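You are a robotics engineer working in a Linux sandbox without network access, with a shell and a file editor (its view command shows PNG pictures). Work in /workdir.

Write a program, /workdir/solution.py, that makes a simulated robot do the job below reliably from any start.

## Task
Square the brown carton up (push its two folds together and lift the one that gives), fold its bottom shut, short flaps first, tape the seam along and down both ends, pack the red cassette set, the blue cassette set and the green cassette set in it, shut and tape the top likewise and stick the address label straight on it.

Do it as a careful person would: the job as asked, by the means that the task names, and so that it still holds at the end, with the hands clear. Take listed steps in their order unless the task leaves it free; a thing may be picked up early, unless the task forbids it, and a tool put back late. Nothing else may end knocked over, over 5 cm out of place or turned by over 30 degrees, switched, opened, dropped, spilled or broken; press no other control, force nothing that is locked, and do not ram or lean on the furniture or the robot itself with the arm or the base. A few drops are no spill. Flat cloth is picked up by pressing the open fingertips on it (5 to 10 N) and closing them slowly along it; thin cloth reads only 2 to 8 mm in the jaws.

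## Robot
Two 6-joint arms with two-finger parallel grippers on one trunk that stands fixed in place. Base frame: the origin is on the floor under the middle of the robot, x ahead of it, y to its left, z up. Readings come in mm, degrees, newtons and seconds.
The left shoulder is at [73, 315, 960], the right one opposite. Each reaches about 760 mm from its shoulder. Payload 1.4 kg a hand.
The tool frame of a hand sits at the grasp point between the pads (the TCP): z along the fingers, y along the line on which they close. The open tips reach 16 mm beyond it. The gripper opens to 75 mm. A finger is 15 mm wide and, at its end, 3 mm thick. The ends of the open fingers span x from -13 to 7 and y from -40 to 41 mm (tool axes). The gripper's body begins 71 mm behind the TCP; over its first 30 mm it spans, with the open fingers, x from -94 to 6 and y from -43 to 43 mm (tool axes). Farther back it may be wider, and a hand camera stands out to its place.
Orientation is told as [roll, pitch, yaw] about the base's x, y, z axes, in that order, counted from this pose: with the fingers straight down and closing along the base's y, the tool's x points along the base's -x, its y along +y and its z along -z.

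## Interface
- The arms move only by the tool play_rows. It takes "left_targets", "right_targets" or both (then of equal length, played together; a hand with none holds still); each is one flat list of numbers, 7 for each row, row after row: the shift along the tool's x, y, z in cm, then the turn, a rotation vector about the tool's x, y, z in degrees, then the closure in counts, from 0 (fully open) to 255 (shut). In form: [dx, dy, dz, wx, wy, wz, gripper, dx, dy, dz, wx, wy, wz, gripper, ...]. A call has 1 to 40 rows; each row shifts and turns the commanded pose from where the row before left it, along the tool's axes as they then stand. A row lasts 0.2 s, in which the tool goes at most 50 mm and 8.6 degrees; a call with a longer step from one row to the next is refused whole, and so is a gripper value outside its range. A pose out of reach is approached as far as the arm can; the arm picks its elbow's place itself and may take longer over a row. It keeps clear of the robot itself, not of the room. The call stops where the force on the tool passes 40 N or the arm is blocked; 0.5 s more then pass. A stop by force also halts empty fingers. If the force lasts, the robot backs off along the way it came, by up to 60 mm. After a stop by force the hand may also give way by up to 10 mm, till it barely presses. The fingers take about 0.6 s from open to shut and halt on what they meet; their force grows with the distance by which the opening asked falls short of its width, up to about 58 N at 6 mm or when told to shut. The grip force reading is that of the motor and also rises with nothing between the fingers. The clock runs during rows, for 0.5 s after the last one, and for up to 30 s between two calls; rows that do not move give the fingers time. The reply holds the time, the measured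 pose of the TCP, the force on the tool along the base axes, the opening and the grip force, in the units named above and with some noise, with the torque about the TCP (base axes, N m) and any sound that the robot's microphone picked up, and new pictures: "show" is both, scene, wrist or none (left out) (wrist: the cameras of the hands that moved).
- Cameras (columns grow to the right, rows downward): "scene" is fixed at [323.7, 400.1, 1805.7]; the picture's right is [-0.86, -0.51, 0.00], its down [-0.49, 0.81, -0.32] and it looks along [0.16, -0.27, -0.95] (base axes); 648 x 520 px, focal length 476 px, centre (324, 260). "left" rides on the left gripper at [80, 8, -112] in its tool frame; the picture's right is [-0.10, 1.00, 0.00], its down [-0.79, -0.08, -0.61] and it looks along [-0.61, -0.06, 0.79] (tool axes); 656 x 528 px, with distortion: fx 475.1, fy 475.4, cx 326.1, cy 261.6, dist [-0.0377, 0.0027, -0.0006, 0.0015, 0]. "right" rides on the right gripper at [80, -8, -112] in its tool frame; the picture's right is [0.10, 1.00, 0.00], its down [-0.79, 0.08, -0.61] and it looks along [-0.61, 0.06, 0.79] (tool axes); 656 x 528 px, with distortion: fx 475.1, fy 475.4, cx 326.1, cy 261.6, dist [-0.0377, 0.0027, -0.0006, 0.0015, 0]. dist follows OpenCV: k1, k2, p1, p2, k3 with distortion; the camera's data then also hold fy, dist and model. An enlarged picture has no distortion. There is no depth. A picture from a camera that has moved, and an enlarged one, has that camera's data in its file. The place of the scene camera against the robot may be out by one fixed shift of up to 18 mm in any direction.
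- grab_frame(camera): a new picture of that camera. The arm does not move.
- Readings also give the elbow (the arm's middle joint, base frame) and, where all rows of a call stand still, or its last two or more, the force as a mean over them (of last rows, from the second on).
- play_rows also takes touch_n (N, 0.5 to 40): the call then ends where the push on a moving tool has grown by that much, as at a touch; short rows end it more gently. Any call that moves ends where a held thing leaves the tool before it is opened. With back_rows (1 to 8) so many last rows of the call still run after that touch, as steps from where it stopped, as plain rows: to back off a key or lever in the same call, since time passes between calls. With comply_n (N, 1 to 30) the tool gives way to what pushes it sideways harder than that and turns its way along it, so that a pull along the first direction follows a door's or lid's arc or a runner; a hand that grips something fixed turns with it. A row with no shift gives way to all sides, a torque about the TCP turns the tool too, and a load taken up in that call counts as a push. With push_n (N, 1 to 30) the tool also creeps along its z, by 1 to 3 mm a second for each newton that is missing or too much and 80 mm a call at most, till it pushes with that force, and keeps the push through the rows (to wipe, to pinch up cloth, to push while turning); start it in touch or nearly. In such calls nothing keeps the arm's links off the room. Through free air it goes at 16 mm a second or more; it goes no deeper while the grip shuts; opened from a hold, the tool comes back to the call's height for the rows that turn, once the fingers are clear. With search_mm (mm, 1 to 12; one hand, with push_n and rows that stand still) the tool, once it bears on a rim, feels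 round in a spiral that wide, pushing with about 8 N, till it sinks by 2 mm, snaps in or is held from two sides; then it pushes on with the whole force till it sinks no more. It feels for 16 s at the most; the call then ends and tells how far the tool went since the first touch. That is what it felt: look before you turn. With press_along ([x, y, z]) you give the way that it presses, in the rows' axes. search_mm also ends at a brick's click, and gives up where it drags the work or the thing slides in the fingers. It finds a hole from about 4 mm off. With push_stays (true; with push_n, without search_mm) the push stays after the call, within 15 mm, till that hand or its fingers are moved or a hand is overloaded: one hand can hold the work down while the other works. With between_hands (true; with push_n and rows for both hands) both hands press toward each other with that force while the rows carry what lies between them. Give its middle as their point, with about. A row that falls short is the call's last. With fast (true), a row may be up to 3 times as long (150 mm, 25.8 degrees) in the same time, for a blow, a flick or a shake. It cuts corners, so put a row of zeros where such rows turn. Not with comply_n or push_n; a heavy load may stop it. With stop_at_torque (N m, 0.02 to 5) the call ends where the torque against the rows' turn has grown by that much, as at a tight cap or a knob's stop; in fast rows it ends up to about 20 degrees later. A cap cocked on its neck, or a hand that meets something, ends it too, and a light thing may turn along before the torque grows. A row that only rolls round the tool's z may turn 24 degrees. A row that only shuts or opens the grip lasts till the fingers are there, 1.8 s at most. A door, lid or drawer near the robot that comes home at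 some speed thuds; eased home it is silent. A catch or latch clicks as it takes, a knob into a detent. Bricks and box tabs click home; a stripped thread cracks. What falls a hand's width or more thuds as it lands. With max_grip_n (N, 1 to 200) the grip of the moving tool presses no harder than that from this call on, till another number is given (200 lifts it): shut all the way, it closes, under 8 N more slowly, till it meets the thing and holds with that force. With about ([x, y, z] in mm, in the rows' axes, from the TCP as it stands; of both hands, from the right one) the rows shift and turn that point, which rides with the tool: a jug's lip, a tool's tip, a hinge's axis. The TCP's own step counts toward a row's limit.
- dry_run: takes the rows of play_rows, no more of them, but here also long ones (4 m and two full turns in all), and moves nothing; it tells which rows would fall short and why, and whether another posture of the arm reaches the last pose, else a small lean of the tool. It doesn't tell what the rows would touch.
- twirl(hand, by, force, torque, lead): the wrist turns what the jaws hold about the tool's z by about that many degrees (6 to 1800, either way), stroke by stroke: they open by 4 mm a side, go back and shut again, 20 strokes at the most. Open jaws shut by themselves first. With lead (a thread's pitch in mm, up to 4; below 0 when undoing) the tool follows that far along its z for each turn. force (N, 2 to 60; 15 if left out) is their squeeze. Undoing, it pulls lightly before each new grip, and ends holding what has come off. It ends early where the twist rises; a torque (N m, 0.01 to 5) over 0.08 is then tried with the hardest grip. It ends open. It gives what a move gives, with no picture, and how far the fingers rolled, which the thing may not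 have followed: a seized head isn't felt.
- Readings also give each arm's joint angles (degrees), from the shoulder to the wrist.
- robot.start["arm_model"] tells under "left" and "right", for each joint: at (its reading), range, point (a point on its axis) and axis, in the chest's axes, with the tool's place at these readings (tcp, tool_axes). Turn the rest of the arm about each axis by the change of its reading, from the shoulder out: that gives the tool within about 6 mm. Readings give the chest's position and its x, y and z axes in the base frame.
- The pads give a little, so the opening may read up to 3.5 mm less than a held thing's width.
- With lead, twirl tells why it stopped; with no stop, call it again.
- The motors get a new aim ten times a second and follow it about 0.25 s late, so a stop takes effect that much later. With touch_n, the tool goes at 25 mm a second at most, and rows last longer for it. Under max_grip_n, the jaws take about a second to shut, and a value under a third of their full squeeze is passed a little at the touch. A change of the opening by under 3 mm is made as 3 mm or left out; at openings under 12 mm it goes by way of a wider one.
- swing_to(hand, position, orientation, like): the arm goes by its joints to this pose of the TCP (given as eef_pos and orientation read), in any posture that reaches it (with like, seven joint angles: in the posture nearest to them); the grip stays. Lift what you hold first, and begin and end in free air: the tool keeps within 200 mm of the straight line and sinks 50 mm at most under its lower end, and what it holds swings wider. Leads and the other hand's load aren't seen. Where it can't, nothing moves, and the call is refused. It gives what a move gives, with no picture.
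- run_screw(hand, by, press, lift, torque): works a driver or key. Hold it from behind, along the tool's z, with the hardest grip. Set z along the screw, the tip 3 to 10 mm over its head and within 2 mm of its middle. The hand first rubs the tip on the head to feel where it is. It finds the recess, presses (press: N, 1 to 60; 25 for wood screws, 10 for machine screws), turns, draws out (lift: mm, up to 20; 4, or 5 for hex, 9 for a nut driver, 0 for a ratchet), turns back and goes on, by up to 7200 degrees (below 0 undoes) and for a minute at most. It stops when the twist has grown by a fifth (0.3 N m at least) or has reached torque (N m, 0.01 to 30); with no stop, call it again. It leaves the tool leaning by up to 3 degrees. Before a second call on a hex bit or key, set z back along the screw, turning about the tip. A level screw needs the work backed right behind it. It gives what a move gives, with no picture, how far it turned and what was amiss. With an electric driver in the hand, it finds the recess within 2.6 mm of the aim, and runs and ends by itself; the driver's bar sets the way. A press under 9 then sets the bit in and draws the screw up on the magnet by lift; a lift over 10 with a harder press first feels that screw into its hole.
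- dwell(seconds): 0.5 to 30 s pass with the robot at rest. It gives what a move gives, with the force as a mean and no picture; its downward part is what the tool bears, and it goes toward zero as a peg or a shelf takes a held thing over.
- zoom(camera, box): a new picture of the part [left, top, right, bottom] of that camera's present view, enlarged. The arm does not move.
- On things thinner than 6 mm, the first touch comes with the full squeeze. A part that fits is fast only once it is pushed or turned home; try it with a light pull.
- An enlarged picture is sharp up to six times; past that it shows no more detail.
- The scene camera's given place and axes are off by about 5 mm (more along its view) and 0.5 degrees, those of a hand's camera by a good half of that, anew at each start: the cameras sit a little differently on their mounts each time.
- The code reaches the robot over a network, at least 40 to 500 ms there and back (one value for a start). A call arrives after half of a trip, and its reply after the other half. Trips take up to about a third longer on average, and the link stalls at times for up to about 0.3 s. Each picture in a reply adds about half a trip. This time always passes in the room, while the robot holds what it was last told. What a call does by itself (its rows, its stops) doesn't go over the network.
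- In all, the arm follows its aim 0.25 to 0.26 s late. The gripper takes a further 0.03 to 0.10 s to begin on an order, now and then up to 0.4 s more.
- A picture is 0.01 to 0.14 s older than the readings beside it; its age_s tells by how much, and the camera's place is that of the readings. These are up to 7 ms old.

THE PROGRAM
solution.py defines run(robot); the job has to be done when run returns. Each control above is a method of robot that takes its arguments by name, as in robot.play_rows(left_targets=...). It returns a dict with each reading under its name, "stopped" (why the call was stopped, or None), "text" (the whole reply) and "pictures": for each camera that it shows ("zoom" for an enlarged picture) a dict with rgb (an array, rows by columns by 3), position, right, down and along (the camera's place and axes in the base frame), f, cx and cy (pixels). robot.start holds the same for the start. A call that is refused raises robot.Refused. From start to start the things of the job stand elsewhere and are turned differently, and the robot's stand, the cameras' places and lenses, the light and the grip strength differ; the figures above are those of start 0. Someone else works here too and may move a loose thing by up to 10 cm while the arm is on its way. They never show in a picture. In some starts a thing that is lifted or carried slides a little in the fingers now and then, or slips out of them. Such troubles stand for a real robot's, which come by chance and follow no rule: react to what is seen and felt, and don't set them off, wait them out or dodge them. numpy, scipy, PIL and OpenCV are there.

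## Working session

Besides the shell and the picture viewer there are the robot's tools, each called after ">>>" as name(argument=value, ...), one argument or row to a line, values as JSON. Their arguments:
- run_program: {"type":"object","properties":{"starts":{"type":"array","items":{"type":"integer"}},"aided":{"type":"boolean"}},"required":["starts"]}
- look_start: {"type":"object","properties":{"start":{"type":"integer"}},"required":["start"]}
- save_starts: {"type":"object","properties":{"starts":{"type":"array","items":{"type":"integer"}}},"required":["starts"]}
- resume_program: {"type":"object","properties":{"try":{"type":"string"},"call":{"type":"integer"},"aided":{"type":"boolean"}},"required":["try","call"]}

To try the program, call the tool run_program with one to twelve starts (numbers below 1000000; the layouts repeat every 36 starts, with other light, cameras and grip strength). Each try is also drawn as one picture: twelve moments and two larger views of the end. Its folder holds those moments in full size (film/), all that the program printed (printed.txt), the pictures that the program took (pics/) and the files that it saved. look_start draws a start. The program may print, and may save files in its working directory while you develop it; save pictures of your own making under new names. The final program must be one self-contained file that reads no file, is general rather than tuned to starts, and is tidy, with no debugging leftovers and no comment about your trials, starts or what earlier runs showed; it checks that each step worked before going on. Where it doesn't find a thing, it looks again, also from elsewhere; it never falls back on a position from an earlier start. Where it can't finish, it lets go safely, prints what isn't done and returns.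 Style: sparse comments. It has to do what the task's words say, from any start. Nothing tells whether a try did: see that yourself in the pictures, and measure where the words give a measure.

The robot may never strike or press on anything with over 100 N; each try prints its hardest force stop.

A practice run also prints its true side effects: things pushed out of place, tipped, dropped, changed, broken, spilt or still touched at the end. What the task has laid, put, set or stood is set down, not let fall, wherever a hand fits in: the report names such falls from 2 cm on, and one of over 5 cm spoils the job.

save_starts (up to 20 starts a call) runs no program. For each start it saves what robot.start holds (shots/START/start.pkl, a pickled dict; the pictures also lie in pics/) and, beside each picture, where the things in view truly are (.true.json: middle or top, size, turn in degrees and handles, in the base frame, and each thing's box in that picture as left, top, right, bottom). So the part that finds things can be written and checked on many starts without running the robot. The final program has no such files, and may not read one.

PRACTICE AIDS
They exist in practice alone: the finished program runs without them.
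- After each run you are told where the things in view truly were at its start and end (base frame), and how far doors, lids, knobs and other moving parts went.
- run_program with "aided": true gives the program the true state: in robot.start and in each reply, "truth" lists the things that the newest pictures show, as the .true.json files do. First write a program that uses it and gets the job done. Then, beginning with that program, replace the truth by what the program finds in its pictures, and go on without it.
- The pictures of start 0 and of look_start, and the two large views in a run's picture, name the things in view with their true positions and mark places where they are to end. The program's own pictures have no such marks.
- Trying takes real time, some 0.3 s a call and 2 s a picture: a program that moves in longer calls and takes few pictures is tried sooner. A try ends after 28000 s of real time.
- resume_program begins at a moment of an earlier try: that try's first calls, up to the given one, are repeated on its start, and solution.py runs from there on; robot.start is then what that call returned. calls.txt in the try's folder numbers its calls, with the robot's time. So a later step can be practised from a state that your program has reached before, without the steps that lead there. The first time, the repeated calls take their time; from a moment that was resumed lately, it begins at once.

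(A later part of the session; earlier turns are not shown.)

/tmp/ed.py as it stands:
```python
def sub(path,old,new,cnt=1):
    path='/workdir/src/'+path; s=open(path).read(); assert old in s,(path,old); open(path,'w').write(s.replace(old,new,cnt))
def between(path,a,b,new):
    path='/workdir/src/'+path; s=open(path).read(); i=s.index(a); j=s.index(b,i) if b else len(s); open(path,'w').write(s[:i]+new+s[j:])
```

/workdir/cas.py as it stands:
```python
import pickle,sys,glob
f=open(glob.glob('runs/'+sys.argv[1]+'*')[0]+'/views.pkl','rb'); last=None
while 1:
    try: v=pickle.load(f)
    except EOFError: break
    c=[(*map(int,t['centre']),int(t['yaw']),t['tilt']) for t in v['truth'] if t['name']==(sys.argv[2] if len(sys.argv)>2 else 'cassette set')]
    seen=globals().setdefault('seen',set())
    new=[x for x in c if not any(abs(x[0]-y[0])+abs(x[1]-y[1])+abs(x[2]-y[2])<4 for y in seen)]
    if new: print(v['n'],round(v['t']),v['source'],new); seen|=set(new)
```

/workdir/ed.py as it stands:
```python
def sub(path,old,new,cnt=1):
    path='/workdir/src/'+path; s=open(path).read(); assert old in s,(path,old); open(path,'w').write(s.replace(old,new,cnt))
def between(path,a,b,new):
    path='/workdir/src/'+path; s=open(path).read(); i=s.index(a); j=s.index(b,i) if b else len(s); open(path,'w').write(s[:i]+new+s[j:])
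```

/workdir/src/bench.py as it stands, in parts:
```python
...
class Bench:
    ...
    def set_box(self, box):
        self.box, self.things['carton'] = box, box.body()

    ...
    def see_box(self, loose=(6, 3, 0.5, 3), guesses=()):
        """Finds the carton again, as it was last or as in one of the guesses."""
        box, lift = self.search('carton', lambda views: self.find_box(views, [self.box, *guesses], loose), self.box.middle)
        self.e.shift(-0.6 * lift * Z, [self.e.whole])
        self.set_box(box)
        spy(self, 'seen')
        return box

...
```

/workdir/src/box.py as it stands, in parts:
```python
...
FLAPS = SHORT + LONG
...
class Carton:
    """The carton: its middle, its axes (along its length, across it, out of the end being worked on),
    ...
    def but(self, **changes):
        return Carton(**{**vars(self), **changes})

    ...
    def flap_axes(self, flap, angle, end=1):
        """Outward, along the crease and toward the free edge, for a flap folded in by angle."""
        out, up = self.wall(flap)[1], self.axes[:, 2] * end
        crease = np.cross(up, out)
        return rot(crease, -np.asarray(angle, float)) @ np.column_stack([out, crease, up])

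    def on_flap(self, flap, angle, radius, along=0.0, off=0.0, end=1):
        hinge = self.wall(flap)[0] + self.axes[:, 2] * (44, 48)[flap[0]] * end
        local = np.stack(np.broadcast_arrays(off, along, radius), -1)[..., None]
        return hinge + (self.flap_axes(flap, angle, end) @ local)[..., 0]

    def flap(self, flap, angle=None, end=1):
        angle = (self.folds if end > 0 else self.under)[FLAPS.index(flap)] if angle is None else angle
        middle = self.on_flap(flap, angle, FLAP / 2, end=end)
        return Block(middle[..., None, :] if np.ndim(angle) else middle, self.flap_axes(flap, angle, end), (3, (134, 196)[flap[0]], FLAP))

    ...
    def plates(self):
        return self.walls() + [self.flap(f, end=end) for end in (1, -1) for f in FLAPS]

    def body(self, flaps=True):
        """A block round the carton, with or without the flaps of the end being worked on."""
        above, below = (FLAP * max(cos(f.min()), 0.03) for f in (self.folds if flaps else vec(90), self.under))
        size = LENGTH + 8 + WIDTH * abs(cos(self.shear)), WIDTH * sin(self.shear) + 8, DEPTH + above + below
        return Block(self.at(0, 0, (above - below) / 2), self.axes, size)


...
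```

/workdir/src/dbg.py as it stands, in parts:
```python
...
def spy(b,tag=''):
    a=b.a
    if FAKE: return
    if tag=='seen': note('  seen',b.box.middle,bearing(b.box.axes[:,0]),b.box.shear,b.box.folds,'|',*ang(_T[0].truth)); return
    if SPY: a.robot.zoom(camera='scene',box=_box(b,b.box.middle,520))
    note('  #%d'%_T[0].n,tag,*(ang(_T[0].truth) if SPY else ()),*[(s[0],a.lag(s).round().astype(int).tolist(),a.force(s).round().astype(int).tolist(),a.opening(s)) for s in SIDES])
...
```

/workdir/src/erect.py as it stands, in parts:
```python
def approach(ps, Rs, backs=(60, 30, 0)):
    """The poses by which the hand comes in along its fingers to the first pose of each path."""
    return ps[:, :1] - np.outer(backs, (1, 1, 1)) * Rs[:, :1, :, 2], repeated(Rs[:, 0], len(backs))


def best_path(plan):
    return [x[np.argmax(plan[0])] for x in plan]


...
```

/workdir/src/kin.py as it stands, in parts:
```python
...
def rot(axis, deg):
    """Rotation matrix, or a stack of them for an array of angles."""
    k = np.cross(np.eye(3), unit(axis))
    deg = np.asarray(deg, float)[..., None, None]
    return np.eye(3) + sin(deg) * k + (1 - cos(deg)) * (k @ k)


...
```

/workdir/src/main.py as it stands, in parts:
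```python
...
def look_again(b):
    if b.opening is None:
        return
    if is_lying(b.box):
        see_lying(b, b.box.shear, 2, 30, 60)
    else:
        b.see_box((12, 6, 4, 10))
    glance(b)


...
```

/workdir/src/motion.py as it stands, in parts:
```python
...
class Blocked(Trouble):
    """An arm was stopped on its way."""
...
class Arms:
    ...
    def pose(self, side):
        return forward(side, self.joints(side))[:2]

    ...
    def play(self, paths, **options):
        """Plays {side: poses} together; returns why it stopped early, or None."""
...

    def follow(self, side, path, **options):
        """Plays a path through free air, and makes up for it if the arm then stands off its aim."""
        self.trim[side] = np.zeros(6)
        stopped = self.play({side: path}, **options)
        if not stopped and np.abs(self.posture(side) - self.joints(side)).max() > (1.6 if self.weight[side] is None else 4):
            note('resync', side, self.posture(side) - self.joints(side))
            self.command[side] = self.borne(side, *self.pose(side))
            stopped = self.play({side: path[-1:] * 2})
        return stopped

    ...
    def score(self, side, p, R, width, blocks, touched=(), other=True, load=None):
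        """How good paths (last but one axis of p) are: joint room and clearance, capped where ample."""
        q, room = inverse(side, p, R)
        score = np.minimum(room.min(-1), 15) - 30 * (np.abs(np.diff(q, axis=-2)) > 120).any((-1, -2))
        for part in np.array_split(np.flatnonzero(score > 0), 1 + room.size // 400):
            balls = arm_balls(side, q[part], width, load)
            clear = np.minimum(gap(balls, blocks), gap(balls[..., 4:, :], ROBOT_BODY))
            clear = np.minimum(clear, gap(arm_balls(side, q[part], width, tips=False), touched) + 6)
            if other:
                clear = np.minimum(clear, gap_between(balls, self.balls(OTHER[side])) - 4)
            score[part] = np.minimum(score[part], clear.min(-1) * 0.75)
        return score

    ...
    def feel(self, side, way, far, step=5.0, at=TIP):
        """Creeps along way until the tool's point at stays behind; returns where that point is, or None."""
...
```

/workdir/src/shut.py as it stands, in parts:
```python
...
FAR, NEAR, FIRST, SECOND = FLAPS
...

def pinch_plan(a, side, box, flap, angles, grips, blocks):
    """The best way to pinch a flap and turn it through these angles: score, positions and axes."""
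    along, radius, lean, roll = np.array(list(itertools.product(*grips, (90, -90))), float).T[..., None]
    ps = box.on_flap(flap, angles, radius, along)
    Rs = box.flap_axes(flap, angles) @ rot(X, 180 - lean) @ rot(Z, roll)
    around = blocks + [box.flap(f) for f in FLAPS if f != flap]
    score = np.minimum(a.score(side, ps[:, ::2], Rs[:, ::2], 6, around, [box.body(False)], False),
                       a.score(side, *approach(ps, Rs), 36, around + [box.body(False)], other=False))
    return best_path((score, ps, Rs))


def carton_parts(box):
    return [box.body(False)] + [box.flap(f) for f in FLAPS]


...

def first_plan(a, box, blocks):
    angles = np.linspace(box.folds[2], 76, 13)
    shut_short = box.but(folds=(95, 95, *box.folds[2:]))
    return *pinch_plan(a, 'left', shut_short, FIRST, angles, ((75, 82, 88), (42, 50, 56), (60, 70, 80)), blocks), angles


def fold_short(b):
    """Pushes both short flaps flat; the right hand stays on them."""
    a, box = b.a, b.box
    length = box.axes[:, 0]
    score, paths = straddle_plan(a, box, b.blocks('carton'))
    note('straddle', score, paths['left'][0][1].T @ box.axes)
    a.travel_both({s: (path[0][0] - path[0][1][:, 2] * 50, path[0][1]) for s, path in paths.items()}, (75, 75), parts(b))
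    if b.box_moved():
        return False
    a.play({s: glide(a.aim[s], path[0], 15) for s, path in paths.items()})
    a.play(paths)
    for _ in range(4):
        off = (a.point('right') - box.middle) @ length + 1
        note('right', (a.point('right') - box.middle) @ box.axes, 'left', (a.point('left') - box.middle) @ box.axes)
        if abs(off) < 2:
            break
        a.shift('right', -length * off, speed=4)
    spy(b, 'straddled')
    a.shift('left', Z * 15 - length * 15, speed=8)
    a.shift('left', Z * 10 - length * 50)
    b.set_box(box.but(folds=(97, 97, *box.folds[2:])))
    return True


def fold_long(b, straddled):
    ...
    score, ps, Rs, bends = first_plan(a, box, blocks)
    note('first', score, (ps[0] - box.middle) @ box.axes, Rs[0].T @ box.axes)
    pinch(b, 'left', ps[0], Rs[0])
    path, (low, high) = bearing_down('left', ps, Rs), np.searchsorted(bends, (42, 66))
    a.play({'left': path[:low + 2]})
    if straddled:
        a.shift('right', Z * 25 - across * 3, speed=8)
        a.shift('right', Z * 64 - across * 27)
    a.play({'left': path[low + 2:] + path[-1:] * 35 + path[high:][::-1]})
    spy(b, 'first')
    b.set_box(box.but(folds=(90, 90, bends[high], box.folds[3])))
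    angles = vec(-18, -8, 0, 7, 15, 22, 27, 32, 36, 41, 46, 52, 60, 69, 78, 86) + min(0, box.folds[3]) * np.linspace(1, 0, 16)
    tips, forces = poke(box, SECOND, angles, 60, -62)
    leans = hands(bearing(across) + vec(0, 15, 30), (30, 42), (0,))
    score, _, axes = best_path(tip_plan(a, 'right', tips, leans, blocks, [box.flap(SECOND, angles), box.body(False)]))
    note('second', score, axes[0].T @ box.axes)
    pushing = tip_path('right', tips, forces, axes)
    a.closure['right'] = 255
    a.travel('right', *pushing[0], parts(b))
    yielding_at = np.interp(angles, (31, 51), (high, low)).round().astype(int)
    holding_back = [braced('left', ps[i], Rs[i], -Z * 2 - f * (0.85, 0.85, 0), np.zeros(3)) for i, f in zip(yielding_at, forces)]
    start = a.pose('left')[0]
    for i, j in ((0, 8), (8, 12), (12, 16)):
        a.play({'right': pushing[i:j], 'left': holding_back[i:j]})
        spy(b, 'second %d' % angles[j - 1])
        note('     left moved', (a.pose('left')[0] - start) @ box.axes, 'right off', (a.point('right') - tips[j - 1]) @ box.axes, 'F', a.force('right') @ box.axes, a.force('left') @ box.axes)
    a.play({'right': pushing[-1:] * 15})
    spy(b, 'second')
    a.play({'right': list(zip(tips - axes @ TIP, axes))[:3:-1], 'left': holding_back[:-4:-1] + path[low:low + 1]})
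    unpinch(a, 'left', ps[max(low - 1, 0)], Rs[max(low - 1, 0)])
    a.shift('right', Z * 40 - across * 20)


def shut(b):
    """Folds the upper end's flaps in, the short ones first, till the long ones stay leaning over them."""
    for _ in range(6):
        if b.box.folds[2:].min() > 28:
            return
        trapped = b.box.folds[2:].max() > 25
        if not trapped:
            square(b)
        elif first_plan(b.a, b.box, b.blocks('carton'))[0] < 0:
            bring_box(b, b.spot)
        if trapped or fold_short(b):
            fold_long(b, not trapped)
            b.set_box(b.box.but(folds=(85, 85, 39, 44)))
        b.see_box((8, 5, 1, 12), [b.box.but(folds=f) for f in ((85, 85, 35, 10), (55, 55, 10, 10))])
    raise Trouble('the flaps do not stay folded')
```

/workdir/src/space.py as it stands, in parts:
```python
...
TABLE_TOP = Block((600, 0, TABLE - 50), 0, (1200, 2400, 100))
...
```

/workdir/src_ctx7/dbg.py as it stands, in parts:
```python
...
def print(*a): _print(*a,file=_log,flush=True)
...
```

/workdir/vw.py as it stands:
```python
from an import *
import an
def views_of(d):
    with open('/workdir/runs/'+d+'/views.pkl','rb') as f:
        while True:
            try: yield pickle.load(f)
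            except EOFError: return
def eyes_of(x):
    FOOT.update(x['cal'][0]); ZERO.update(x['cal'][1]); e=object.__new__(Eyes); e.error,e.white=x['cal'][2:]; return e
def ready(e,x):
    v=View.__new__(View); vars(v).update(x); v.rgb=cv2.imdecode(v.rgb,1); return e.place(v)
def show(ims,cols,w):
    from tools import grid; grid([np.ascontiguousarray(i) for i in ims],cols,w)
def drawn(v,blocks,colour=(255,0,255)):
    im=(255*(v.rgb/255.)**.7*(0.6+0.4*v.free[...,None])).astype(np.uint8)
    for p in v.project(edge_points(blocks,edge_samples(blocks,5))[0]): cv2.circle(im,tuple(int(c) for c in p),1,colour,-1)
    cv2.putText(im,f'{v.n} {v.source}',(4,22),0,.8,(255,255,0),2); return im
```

```bash
cd /workdir && cat > /tmp/e2.py <<'E'
import sys; sys.path.insert(0,'/workdir'); from ed import *
sub('motion.py',"np.flatnonzero(score > 0)","np.flatnonzero(score > -5)")
between('shut.py',"def pinch_plan(","def carton_parts","")
between('shut.py',"def first_plan(","def fold_short",'''def first_plan(a, box, blocks):
    """The best way for the left hand to pinch the first long flap and fold it: score, positions, axes and the flap's angles."""
    box = box.but(folds=(95, 95, *box.folds[2:]))
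    along, radius, lean, last = np.array(list(itertools.product((75, 82, 88), (42, 50, 56), (65, 72, 80), (76, 70))), float).T[..., None]
    angles = min(box.folds[2], 40) + (last - min(box.folds[2], 40)) * np.linspace(0, 1, 13)
    ps, Rs = box.on_flap(FIRST, angles, radius, along), box.flap_axes(FIRST, angles) @ rot(X, 180 - lean) @ rot(Z, -90)
    near = [box.body(False)] + [box.flap(f) for f in FLAPS if f != FIRST]
    score = np.minimum(a.score('left', ps[:, ::3], Rs[:, ::3], 6, blocks, near, False), a.score('left', *approach(ps, Rs), 36, blocks + near, other=False))
    return best_path((np.minimum(score, 7) - (76 - last[:, 0]) / 3, ps, Rs, angles))


''')
sub('shut.py',"""    a.play({'left': path[low + 2:] + path[-1:] * 35 + path[high:][::-1]})
""","""    a.work({'left': path[low + 2:] + path[-1:] * 35 + path[high:][::-1]})
""")
between('shut.py',"    start = a.pose('left')[0]\n","    spy(b, 'second')","""    a.work({'right': pushing + pushing[-1:] * 15, 'left': holding_back})
""")
sub('shut.py',"    a.play(paths)\n","    a.work(paths)\n")
sub('motion.py',"    def follow(self, side","""    def work(self, paths, **options):
        if self.play(paths, **options) and self.reply['stopped']:
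            raise Blocked('a hand is held up at its work')

    def follow(self, side""")
sub('shut.py',"""            b.set_box(b.box.but(folds=(85, 85, 39, 44)))
        b.see_box((8, 5, 1, 12), [b.box.but(folds=f) for f in ((85, 85, 35, 10), (55, 55, 10, 10))])
""","""            b.set_box(b.box.but(folds=(85, 85, 39, 44)))
        see_flaps(b)
""")
sub('shut.py',"def shut(b):",'''def see_flaps(b):
    b.see_box((10, 5, 1 + 3 * (b.box.under.max() < 45), 12), [b.box.but(folds=f) for f in ((85, 85, 39, 44), (85, 85, 30, 0), (55, 55, 10, 10))])


def shut(b):''')
sub('main.py',"        b.see_box((12, 6, 4, 10))\n","        see_flaps(b)\n")
E
python3 /tmp/e2.py; grep -n "pinch_plan" src/{flat,erect,turn,pack,label,main,tape,shut}.py; cat src/flat.py
```

```text
PARTING, LEDGE = np.arange(2, 28, 2.5), 98.0


def flat_point(pose, along, across, height=0.0):
    """A point by its distance from the flat carton's left fold, from the middle of its walls and from the table."""
    local = np.stack(np.broadcast_arrays(np.subtract(along, 100), across, height), -1)
    return vec(*pose[:2], TABLE) + local @ rot(Z, pose[2]).T


def flat_pose(box):
    return vec(*(box.wall((1, -1))[0][:2]), bearing(box.axes[:, 0]))


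def lower_tip(R):
    """The end of the lower finger of an open hand."""
    return vec(0, -40.5 * np.sign(R[2, 1]), 16)


def parting_plan(a, pose, blocks):
    """The left hand on the lowest flap's ledge and the right hand raising the right fold a little: score and paths."""
    yaw, angles = pose[2], PARTING
    tips = flat_point(pose, 200 + 135 * cos(angles) + 4.7 * sin(angles), -15, 135 * sin(angles) - 4.7 * cos(angles))
    azimuth, roll = np.array(list(itertools.product((-30, -15, -45, 0), (70, -90))), float).T
    Rs = repeated(hand(yaw + 180 + azimuth, 45, roll), len(angles))
    ends = np.r_[flat_point(pose, 365, -15, (6, 40)), tips[-1:]] - Rs[:, :3] @ TIP
    score = a.score('right', ends, Rs[:, :3], 0, blocks[1:], blocks[:1], other=False)
    plans = {'right': (np.minimum(score, 10) - np.abs(azimuth + 30) / 20 - (roll < 0), tips - Rs @ TIP, Rs)}
    Rs = repeated(hands([yaw + 90], (50, 46), [90]), len(angles))
    ps = flat_point(pose, LEDGE, np.linspace(-135, -110, len(angles)), 4) - Rs @ lower_tip(Rs[0, 0])
    plans['left'] = np.minimum(a.score('left', ps, Rs, 75, blocks[1:], blocks[:1], other=False), (10, 9)), ps, Rs
    return a.pair(plans, (75, 0))


def pushing_plan(a, pose, shear, blocks):
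    """A fingertip against each fold while the right one rises, till the walls are well past square."""
    u, angles = heading(pose[2]), np.r_[np.linspace(min(shear, 50), 60, 13), np.arange(65, 123, 5)]
    late = np.clip((angles - 60) / 30, 0, 1)
    radius = 140 - 15 * late
    tips = {'left': flat_point(pose, np.full(len(angles), -6), 0, 4),
            'right': flat_point(pose, 208 + radius * cos(angles), 0, radius * sin(angles) + np.maximum(14 * late - 10, 6 - radius * sin(angles)))}
    leans = {'left': np.interp(angles, (45, 120), (18, 58)), 'right': np.interp(angles, (75, 120), (0, -25))}
    tilt, roll = np.array(list(itertools.product((0, -10, -20, -30, -40, 10), (90, -90))), float).T[..., None]
    plans = {}
    for side in SIDES:
        Rs = rot(u, -tilt * np.interp(angles, (10, 100), (0.6, 1))) @ hand(pose[2], leans[side], roll)
        ps = tips[side] - Rs @ TIP
        plans[side] = a.score(side, ps[:, ::4], Rs[:, ::4], 0, blocks[1:], blocks[:1], other=False) - np.abs(tilt[:, 0]) / 10, ps, Rs
    return *a.pair(plans), angles


def flat_block(pose, spare=0.0):
    """The flat carton, with room beyond its left fold for the walls to lean over."""
    return Block(flat_point(pose, 170 - spare / 2, 0, 40), pose[2], (345 + spare, 245, 80))


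def opening_tests(b):
    a, fixed = b.a, b.blocks('carton', *ORDER)
    return (lambda pose: min(gap(outline(flat_block(pose, 85)), fixed[1:]) - 5,
                             inside(b.table, flat_point(pose, (0, 115, 340), (-100, -145, -100))).min()) / 2,
            lambda pose: parting_plan(a, pose, fixed)[0], lambda pose: pushing_plan(a, pose, 12, fixed)[0],
            lambda pose: standing_plan(a, lying(*pose, 65), b.standing, fixed)[0])


def opening_place(b):
    """The pose at which the flat carton is best opened and stood up."""
    now, sets = flat_pose(b.box), np.array([outline(b.things[c]) for c in ORDER])
    poses = [now] + [vec(x, y, yaw) for x in range(420, 541, 20) for y in range(-90, 301, 25) for yaw in (-90, -82, -98, -75, -105, -60)]
    cost = lambda p: (norm(p[:2] - (465, 70)) / 60 + abs(p[2] + 90) / 15 + (p is not now) * (2 + norm(p - now) / 150)
                      + (gap(sets, [flat_block(p, 170)]) < 0).sum() * (0.7 + max(0, p[1] + 520 - b.table[1]) / 30))
    pose, score = first_good(sorted(poses, key=cost), opening_tests(b), 7)
    note('opening', pose, score)
    return pose


def slide_track(b, goal, blocks):
    """Poses along which the flat carton can slide to the goal."""
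    now, random = flat_pose(b.box), np.random.default_rng(0)
    goal = vec(*goal[:2], now[2] + wrap(goal[2] - now[2]))
    rim = outline(Block((70, 0, TABLE + 10), 0, (340, 240, 0)), 25)[:, :3]

    def clear(poses):
        points = np.pad(poses[:, None, :2], ((0, 0), (0, 0), (0, 1))) + rim @ np.swapaxes(rot(Z, poses[:, 2]), 1, 2)
        return np.minimum(gap(np.pad(points, ((0, 0), (0, 0), (0, 1))), blocks), inside(b.table, points.mean(1), (100, 150)))

    ends, options = clear(np.array([now, goal])), []
    for attempt in range(300):
        between = now + (goal - now) * random.uniform(0.2, 0.8, 3) + random.normal(0, (40, 70, 8)) if attempt else (now + goal) / 2
        legs = [np.linspace(p, q, int(max(norm(q[:2] - p[:2]) / 12, abs(q[2] - p[2]) / 3)) + 2) for p, q in ((now, between), (between, goal))]
        track = np.concatenate([legs[0], legs[1][1:]])
        need = np.minimum(22, (ends + 1.5 * np.abs(np.arange(len(track))[:, None] - (0, len(track) - 1))).min(1))
        options.append((len(track) + 5 * max(0, (need - clear(track)).max() - 1), attempt, track))
    return min(options)[2]


def slide(b, track):
    """Presses on the flat carton with both hands and moves it along the track."""
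    a, plans, turn, height = b.a, {}, -track[len(track) // 2, 2], WIDTH * sin(b.box.shear)
    for side in SIDES:
        Rs = repeated(hands(range(-90, 91, 30), (8, 25, 42), range(-90, 91, 45)), len(track))
        points = [np.clip(170 * heading(turn - 90 * SIGN[side] + d), (-140, -95, 0), (140, 95, 0)) * f for d in (0, -30, 30) for f in (1, 0.7)]
        tips = np.array([[flat_point(pose, 170 + x, y, 11) for pose in track] for x, y, _ in points])
        ps, Rs = (tips[:, None] - Rs @ TIP).reshape(-1, len(track), 3), np.tile(Rs, (len(points), 1, 1, 1))
        checked = np.linspace(0, len(track) - 1, 4).astype(int)[[0, 0, 1, 2, 3]]
        score = np.minimum(a.score(side, ps[:, checked] + np.outer((20 + height, 0, 0, 0, 0), Z), Rs[:, checked], 0, b.blocks('carton'), other=False), 7)
        on_table = np.repeat(inside(b.table, tips).min(1) > 20, len(ps) // len(points))
        plans[side] = score - 20 * ~on_table - 4 * Rs[:, 0, 2, 2] + np.repeat(norm(points) / 60, len(ps) // len(points)), ps, Rs
    score, plans = a.pair(plans, count=60)
    note('slide', score, track[0], track[-1])
    a.travel_both({s: (ps[0] + Z * (20 + height), Rs[0]) for s, (ps, Rs) in plans.items()}, (0, 0), b.blocks())
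    if b.box_moved():
        return
    paths = {}
    for side, (ps, Rs) in plans.items():
        a.shift(side, -Z * (8 + height), speed=15)
        touch = a.feel(side, -Z, 30)
        drop = Z * (touch - ps[0] - Rs[0] @ TIP)[2] if touch is not None else 0
        paths[side] = [braced(side, p + drop, R, -Z * 8) for p, R in zip(ps, Rs)]
        a.move(side, *paths[side][0], speed=5)
    a.play({s: path + [(path[-1][0] + 7 * unit(path[-1][0] - path[-2][0]), path[-1][1])] for s, path in paths.items()})
    a.play({s: glide(a.aim[s], (ps[-1] + Z * 45, Rs[-1]), 12) for s, (ps, Rs) in plans.items()})
    b.set_box(lying(*track[-1], b.box.shear))


def see_lying(b, *shears):
    """Finds the lying carton again; its walls may stand at any of these angles."""
    pose, others = flat_pose(b.box), b.solids('carton')

    def find(views):
        fitted = lambda guesses: best_fit(lambda k: lying(*k).plates(), guesses, (10, 10, 4, 5), views, 'card', others, 10, least=0.72)
        found, guesses = fitted([(*pose, shear) for shear in shears]), []
        for shear in shears if found is None else ():
            for x, y, yaw in locate([(plan_of(views, 'card', 10 + 70 * sin(shear), others), (200 + 140 * cos(shear), 240))], count=1):
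                yaw = pose[2] + wrap(yaw - pose[2], 180)
                guesses.append((*(vec(x, y, 0) - 70 * cos(shear) * heading(yaw))[:2], yaw, shear))
        return fitted(guesses) if guesses else found

    found = b.search('carton', find, b.box.middle)
    b.set_box(lying(*found[:3], max(found[3], 2)))
    spy(b, 'seen')


def bring_carton(b):
    """Clears the cassette sets away and slides the flat carton to where it can be opened."""
    a, fixed = b.a, b.blocks('carton', *ORDER)
    for _ in range(7):
        glance(b)
        now = flat_pose(b.box)
        off = norm((now - b.opening)[:2]) + 2 * abs(wrap(now[2] - b.opening[2]))
        stays = off < 8 or first_good([now], opening_tests(b), 9)[1] > off / 25 - 0.5
        track = [now] if stays else slide_track(b, b.opening, fixed[1:])
        blocks = [flat_block(track[-1], 85)] + [flat_block(pose) for pose in track] + [Block(b.spot.middle, b.spot.axes, (300, 240, 9))]
        blocks += [Block(b.standing.middle, yaw, (380, 158, 9)) for yaw in (0, 45, 90, 135)]
        taken = floor_taken(blocks, [parting_plan(a, track[-1], fixed)[1], pushing_plan(a, track[-1], 12, fixed)[1]])
        note('bring', now, b.opening, stays, len(track))
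        cleared = clear_away(b, taken, turning_floor(b, b.spot))
        if not stays:
            slide(b, track[np.abs(track[:, 2] - track[0, 2]) <= 62])
        elif not cleared:
            return
        see_lying(b, b.box.shear, 2)
    raise Trouble('the carton does not get to where it can be opened')


def touch_table(a, side, at=TIP):
    """Lowers a fingertip onto the table; returns the height at which it reads there."""
    a.shift(side, -Z * (a.point(side, at)[2] - TABLE - 15), speed=15)
    touch = a.feel(side, -Z, 32, 4, at)
    if touch is None:
        raise Trouble('the table is not where it was seen')
    a.move(side, touch + Z * 7 - a.aim[side][1] @ at, speed=6)
    return touch[2] - TABLE


def find_ledge(a, pose, R):
    """Slides a left fingertip in over the lowest flap, which stands out a little, and sets it down there."""
    at = lower_tip(R)
    level, height = touch_table(a, 'left', at), 5.3
    for attempt in range(5):
        for across in (-135, -123, -117, -111 + 2 * attempt):
            tip = flat_point(pose, LEDGE, across, level + height)
            a.move('left', tip - R @ at + a.lag('left', at) * (across > -130), speed=5)
            a.settle('left', tip, at, 0.7, Z)
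        tip = a.feel('left', -Z, 15, 3, at)
        landing = 0 if tip is None else tip[2] - TABLE - level
        note('ledge', level, height, landing, (a.point('left', at) - flat_point(pose, LEDGE, 0)) @ rot(Z, pose[2]))
        if 1.5 < landing < 5.5:
            return tip
        height += 1.2 * np.sign(3.5 - landing)
        a.shift('left', -R[:, 2] * 16, speed=6)
    return None


def part_layers(b):
    """Flat, the folds take more push than these arms have: holds the lowest flap down and raises the right fold a little."""
    a, pose = b.a, flat_pose(b.box)
    score, plans = parting_plan(a, pose, b.blocks('carton'))
    lean, (ps, Rs), u = plans['left'][1][0], plans['right'], heading(pose[2])
    note('part', score, Rs[0][:, 2], lean[:, 2])
    at = lower_tip(lean)
    a.travel_both({'left': (flat_point(pose, LEDGE, -135, 35) - lean @ at, lean), 'right': (flat_point(pose, 365, -15, 35) - Rs[0] @ TIP, Rs[0])},
                  (75, 0), b.blocks())
    if b.box_moved():
        return False
    for side in SIDES:
        a.level(side)
    level, tip = touch_table(a, 'right'), find_ledge(a, pose, lean)
    if tip is not None:
        a.move('left', *braced('left', tip + Z * 2 - lean @ at, lean, -Z * 11, at), speed=3)
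        low = flat_point(pose, 352, -15, level + 1)
        a.move('right', low - Rs[0] @ TIP, speed=6)
        a.settle('right', low)
        trim = a.lag('right') + Z * level
        path = [braced('right', p + trim, R, -4 * (u * cos(angle) + Z * sin(angle))) for p, R, angle in zip(ps, Rs, PARTING)]
        a.move('right', *path[0], speed=5)
        note('under', level, (a.point('right') - flat_point(pose, 0, 0)) @ rot(Z, pose[2]), (a.point('left', at) - flat_point(pose, LEDGE, 0)) @ rot(Z, pose[2]))
        a.play({'right': path + path[-1:] * 10})
        spy(b, 'lifted')
        a.play({'right': path[:4:-1] + [(ps[5] + trim + u * 25, Rs[0])]})
        a.move('left', tip + Z * 3 - heading(pose[2] + 90) * 4 - lean @ at, lean, speed=4)
        a.shift('left', Z * 4 - heading(pose[2] + 90) * 14, speed=6)
    a.play({s: glide(a.aim[s], (a.aim[s][0] - a.aim[s][1][:, 2] * 50, a.aim[s][1])) for s in SIDES})
    return tip is not None


def push_folds(b):
    """Pushes the two folds together and lifts the right one as it gives."""
    a, pose = b.a, flat_pose(b.box)
    score, plans, angles = pushing_plan(a, pose, b.box.shear, b.blocks('carton'))
    note('push', score, [Rs[0][:, 2] for _, Rs in plans.values()])
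    inward = {s: heading(pose[2]) * -SIGN[s] for s in SIDES}
    a.travel_both({s: (ps[0] - inward[s] * 22 + Z * 30, Rs[0]) for s, (ps, Rs) in plans.items()}, (0, 0), b.blocks())
    if b.box_moved():
        return False
    a.level('left')
    lift = {'left': Z * (touch_table(a, 'left') - 4), 'right': Z * 3}
    a.play({s: glide(a.aim[s], (ps[0] - inward[s] * 15 + lift[s], Rs[0]), 8) for s, (ps, Rs) in plans.items()})
    pushes = np.minimum(11, 3.6 / sin(np.minimum(angles, 90)))
    paths = {s: [braced(s, p + lift[s], R, inward[s] * f - Z * 2 * (s == 'left')) for p, R, f in zip(ps, Rs, pushes)] for s, (ps, Rs) in plans.items()}
    a.play({s: glide(a.aim[s], path[0], 4) for s, path in paths.items()})
    a.play({s: path[:1] * 2 + path + path[-1:] * 10 for s, path in paths.items()})
    spy(b, 'over')
    ps, Rs = plans['right']
    a.play({'right': list(zip(ps, Rs))[:10:-2] + [(ps[10] + Z * 50 - inward['right'] * 20, Rs[10])]})
    a.shift('left', Z * 30 - inward['left'] * 30)
    return True


def make_room(b):
    see_lying(b, 2)
    bring_carton(b)


def open_carton(b):
    """Opens the flat carton into a tube that lies on its front wall."""
    parted = False
    for _ in range(9):
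        bring_carton(b)
        pose, before = flat_pose(b.box), b.box.shear
        if before < 9 and not parted:
            parted = part_layers(b)
            see_lying(b, 6, 14)
            continue
        if push_folds(b):
            b.things['carton'], parted = Block(flat_point(pose, 130, 0, 75), pose[2], (280, 250, 150)), False
            see_lying(b, 60, 45, 25, before)
        else:
            see_lying(b, before)
        if b.box.shear > 48:
            return
    raise Trouble('the carton does not open')
```

```bash
cd /workdir && python3 - <<'E'
from ed import *
sub('flat.py',"""TABLE - 15), speed=15)
    touch = a.feel(side, -Z, 32, 4, at)""","""TABLE - 22), speed=8)
    touch = a.feel(side, -Z, 40, 4, at)""")
E
sed -n '/>> 7/,$p' runs/081_start24/log.txt | grep -v -E 'roller|slip \[|heard: rip|resync' | sed 's/[][(),]/ /g; s/\. / /g; s/  */ /g; s/; the commanded.*//' | cut -c1-150; python3 cas.py 081_start24 'red tape gun' | tail -8; grep -h -A1 'left the tool' runs/0{76,77,78,81}*/log.txt | grep STOP | cut -c1-50 | tr '\n' ';'
```

```text
>> 7 tape the bottom
gun 598.9 -257.4 -85.4 603.2 -256.2 -85.8 
gun reach 7.9 5.8
gun lifted 21.8
STOP 729.3 stopped in row 4 right hand : the held thing left the tool
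 lift -0.1 90.2 
 seen 468.5 53 859 -23.7 90.0 81.2 87.3 37.5 47 | W 89.6 Bb:44 Fb:38 Lb:86 Rb:86 478.5 55 859 157.0 90 
gun 623.1 -238.8 -92 623.5 -239 -91.5 
gun reach 13.0 3.0
gun lifted 21.8
hold 8.0 -0.77 -0 -0.64 0 1 0 0.64 0 -0.77 
moved? 0.34 -0.98 -0.64 0.14 97.0 1690
 #400 held W 89.8 Bb:90 Fb:90 Lb:90 Rb:90 Ft:1 478.5 55 859 157.0 90 l -21 12 -22 -4 3 18 48.3 r 0 0 3 1 1 -5 21.8 
tips -25.6 0.8 49.2 
seam 0.0 0.5 0.5
press 9.5 -22.7 66.9 62.3 0.2 -0.74 0.64 -0.97 -0.26 -0 0.17 -0.62 -0.77 
 #424 pressed W 89.8 Bb:90 Fb:90 Lb:90 Rb:90 478.5 54 859 157.0 90 l 1 16 -27 1 1 14 0.3 r -15 -7 -30 1 -1 3 21.8 
 call 437 heard: snap
strip True
 lift 1.8 77.4 77.5 
 seen 468.4 52.5 859 -23.9 90.2 83.8 84.4 53.9 42.2 | W 89.8 Bb:90 Fb:90 Lb:90 Rb:90 Bt:1 478.5 54 859 157.0 90 
gun 623.5 -239 -91.5 618.6 -238.6 -98.1 
gun reach 15.5 1.7
STOP 917.9 stopped in row 2 right hand : the held thing left the tool
TROUBLE Trouble 'the tape gun is not to be seen' tape search
 lift -0.8 69.1 21.1 16.8 
 seen 468.7 50.9 859 -23.8 90.4 85.1 84.6 53.1 42.3 | W 89.8 Bb:90 Fb:90 Lb:90 Rb:90 Bt:1 478.5 54 859 157.0 90 
 call 508 heard: thud
gun 618.6 -238.6 -98.1 None
TROUBLE Trouble 'the tape gun is not to be seen' tape take_gun search
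 lift -0.1 82.3 
 seen 482.9 73 859 -24.5 90.1 83.8 84.4 57.4 43.2 | W 89.8 Bb:90 Fb:90 Lb:90 Rb:90 493 74.5 859 156.0 90 
gun 618.6 -238.6 -98.1 None
TROUBLE Trouble 'the tape gun is not to be seen' tape take_gun search
GAVE UP the tape gun is not to be seen
397 788 left [(626, -4, 1092, -31, 89)]
456 908 right [(629, -234, 769, -94, 0)]
466 937 left [(361, -386, 983, 176, 30)]
474 954 left [(419, -439, 1105, -100, 25)]
482 970 left [(299, -277, 973, 146, 42)]
490 984 left [(305, -234, 1094, 68, 31)]
502 1012 left [(347, -112, 1054, -121, 49)]
510 1028 right [(519, -148, 767, 178, 176)]
STOP 1465.0 stopped in row 6 (right hand): the hel;STOP 216.6 stopped in row 2 (left hand): the held ;STOP 1306.0 stopped in row 6 (right hand): the hel;STOP 1001.1 stopped in row 9 (left hand): the held;STOP 261.5 stopped in row 6 (left hand): the held ;STOP 729.3 stopped in row 4 (right hand): the held;STOP 917.9 stopped in row 2 (right hand): the held;STOP 833.0 stopped in row 8 (left hand): the held ;STOP 902.8 stopped in row 15 (left hand): the held;STOP 428.7 stopped in row 4 (left hand): the held ;STOP 794.4 stopped in row 9 (left hand): the held ;STOP 794.3 stopped in row 4 (left hand): the held ;STOP 950.5 stopped in row 15 (left hand): the held;
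```

```bash
cd /workdir && cat > /tmp/t5.py <<'E'
import sys; sys.path.insert(0,'/workdir')
from vw import *
X_=[x for x in views_of('081_start24') if 440<x['n']<472 or 385<x['n']<392 or 509<x['n']<513]
print([(x['n'],x['source'],round(x['arms']['right'][1],1)) for x in X_])
box=Carton((468.4,52.5,859),-23.9,folds=[90]*4)
show([drawn(ready(eyes_of(x),x),box.plates() if x['n']<455 else [TABLE_TOP]) for x in X_ if x['n']>440][:12],4,400)
E
python3 /tmp/t5.py
```

```text
[(450, 'left', 51.8), (452, 'right', 51.8), (453, 'scene', 51.8), (456, 'right', 51.8), (457, 'scene', 51.8), (466, 'left', 21.8), (468, 'right', 21.8), (469, 'scene', 21.8), (510, 'right', 51.8), (511, 'scene', 51.8)]
```

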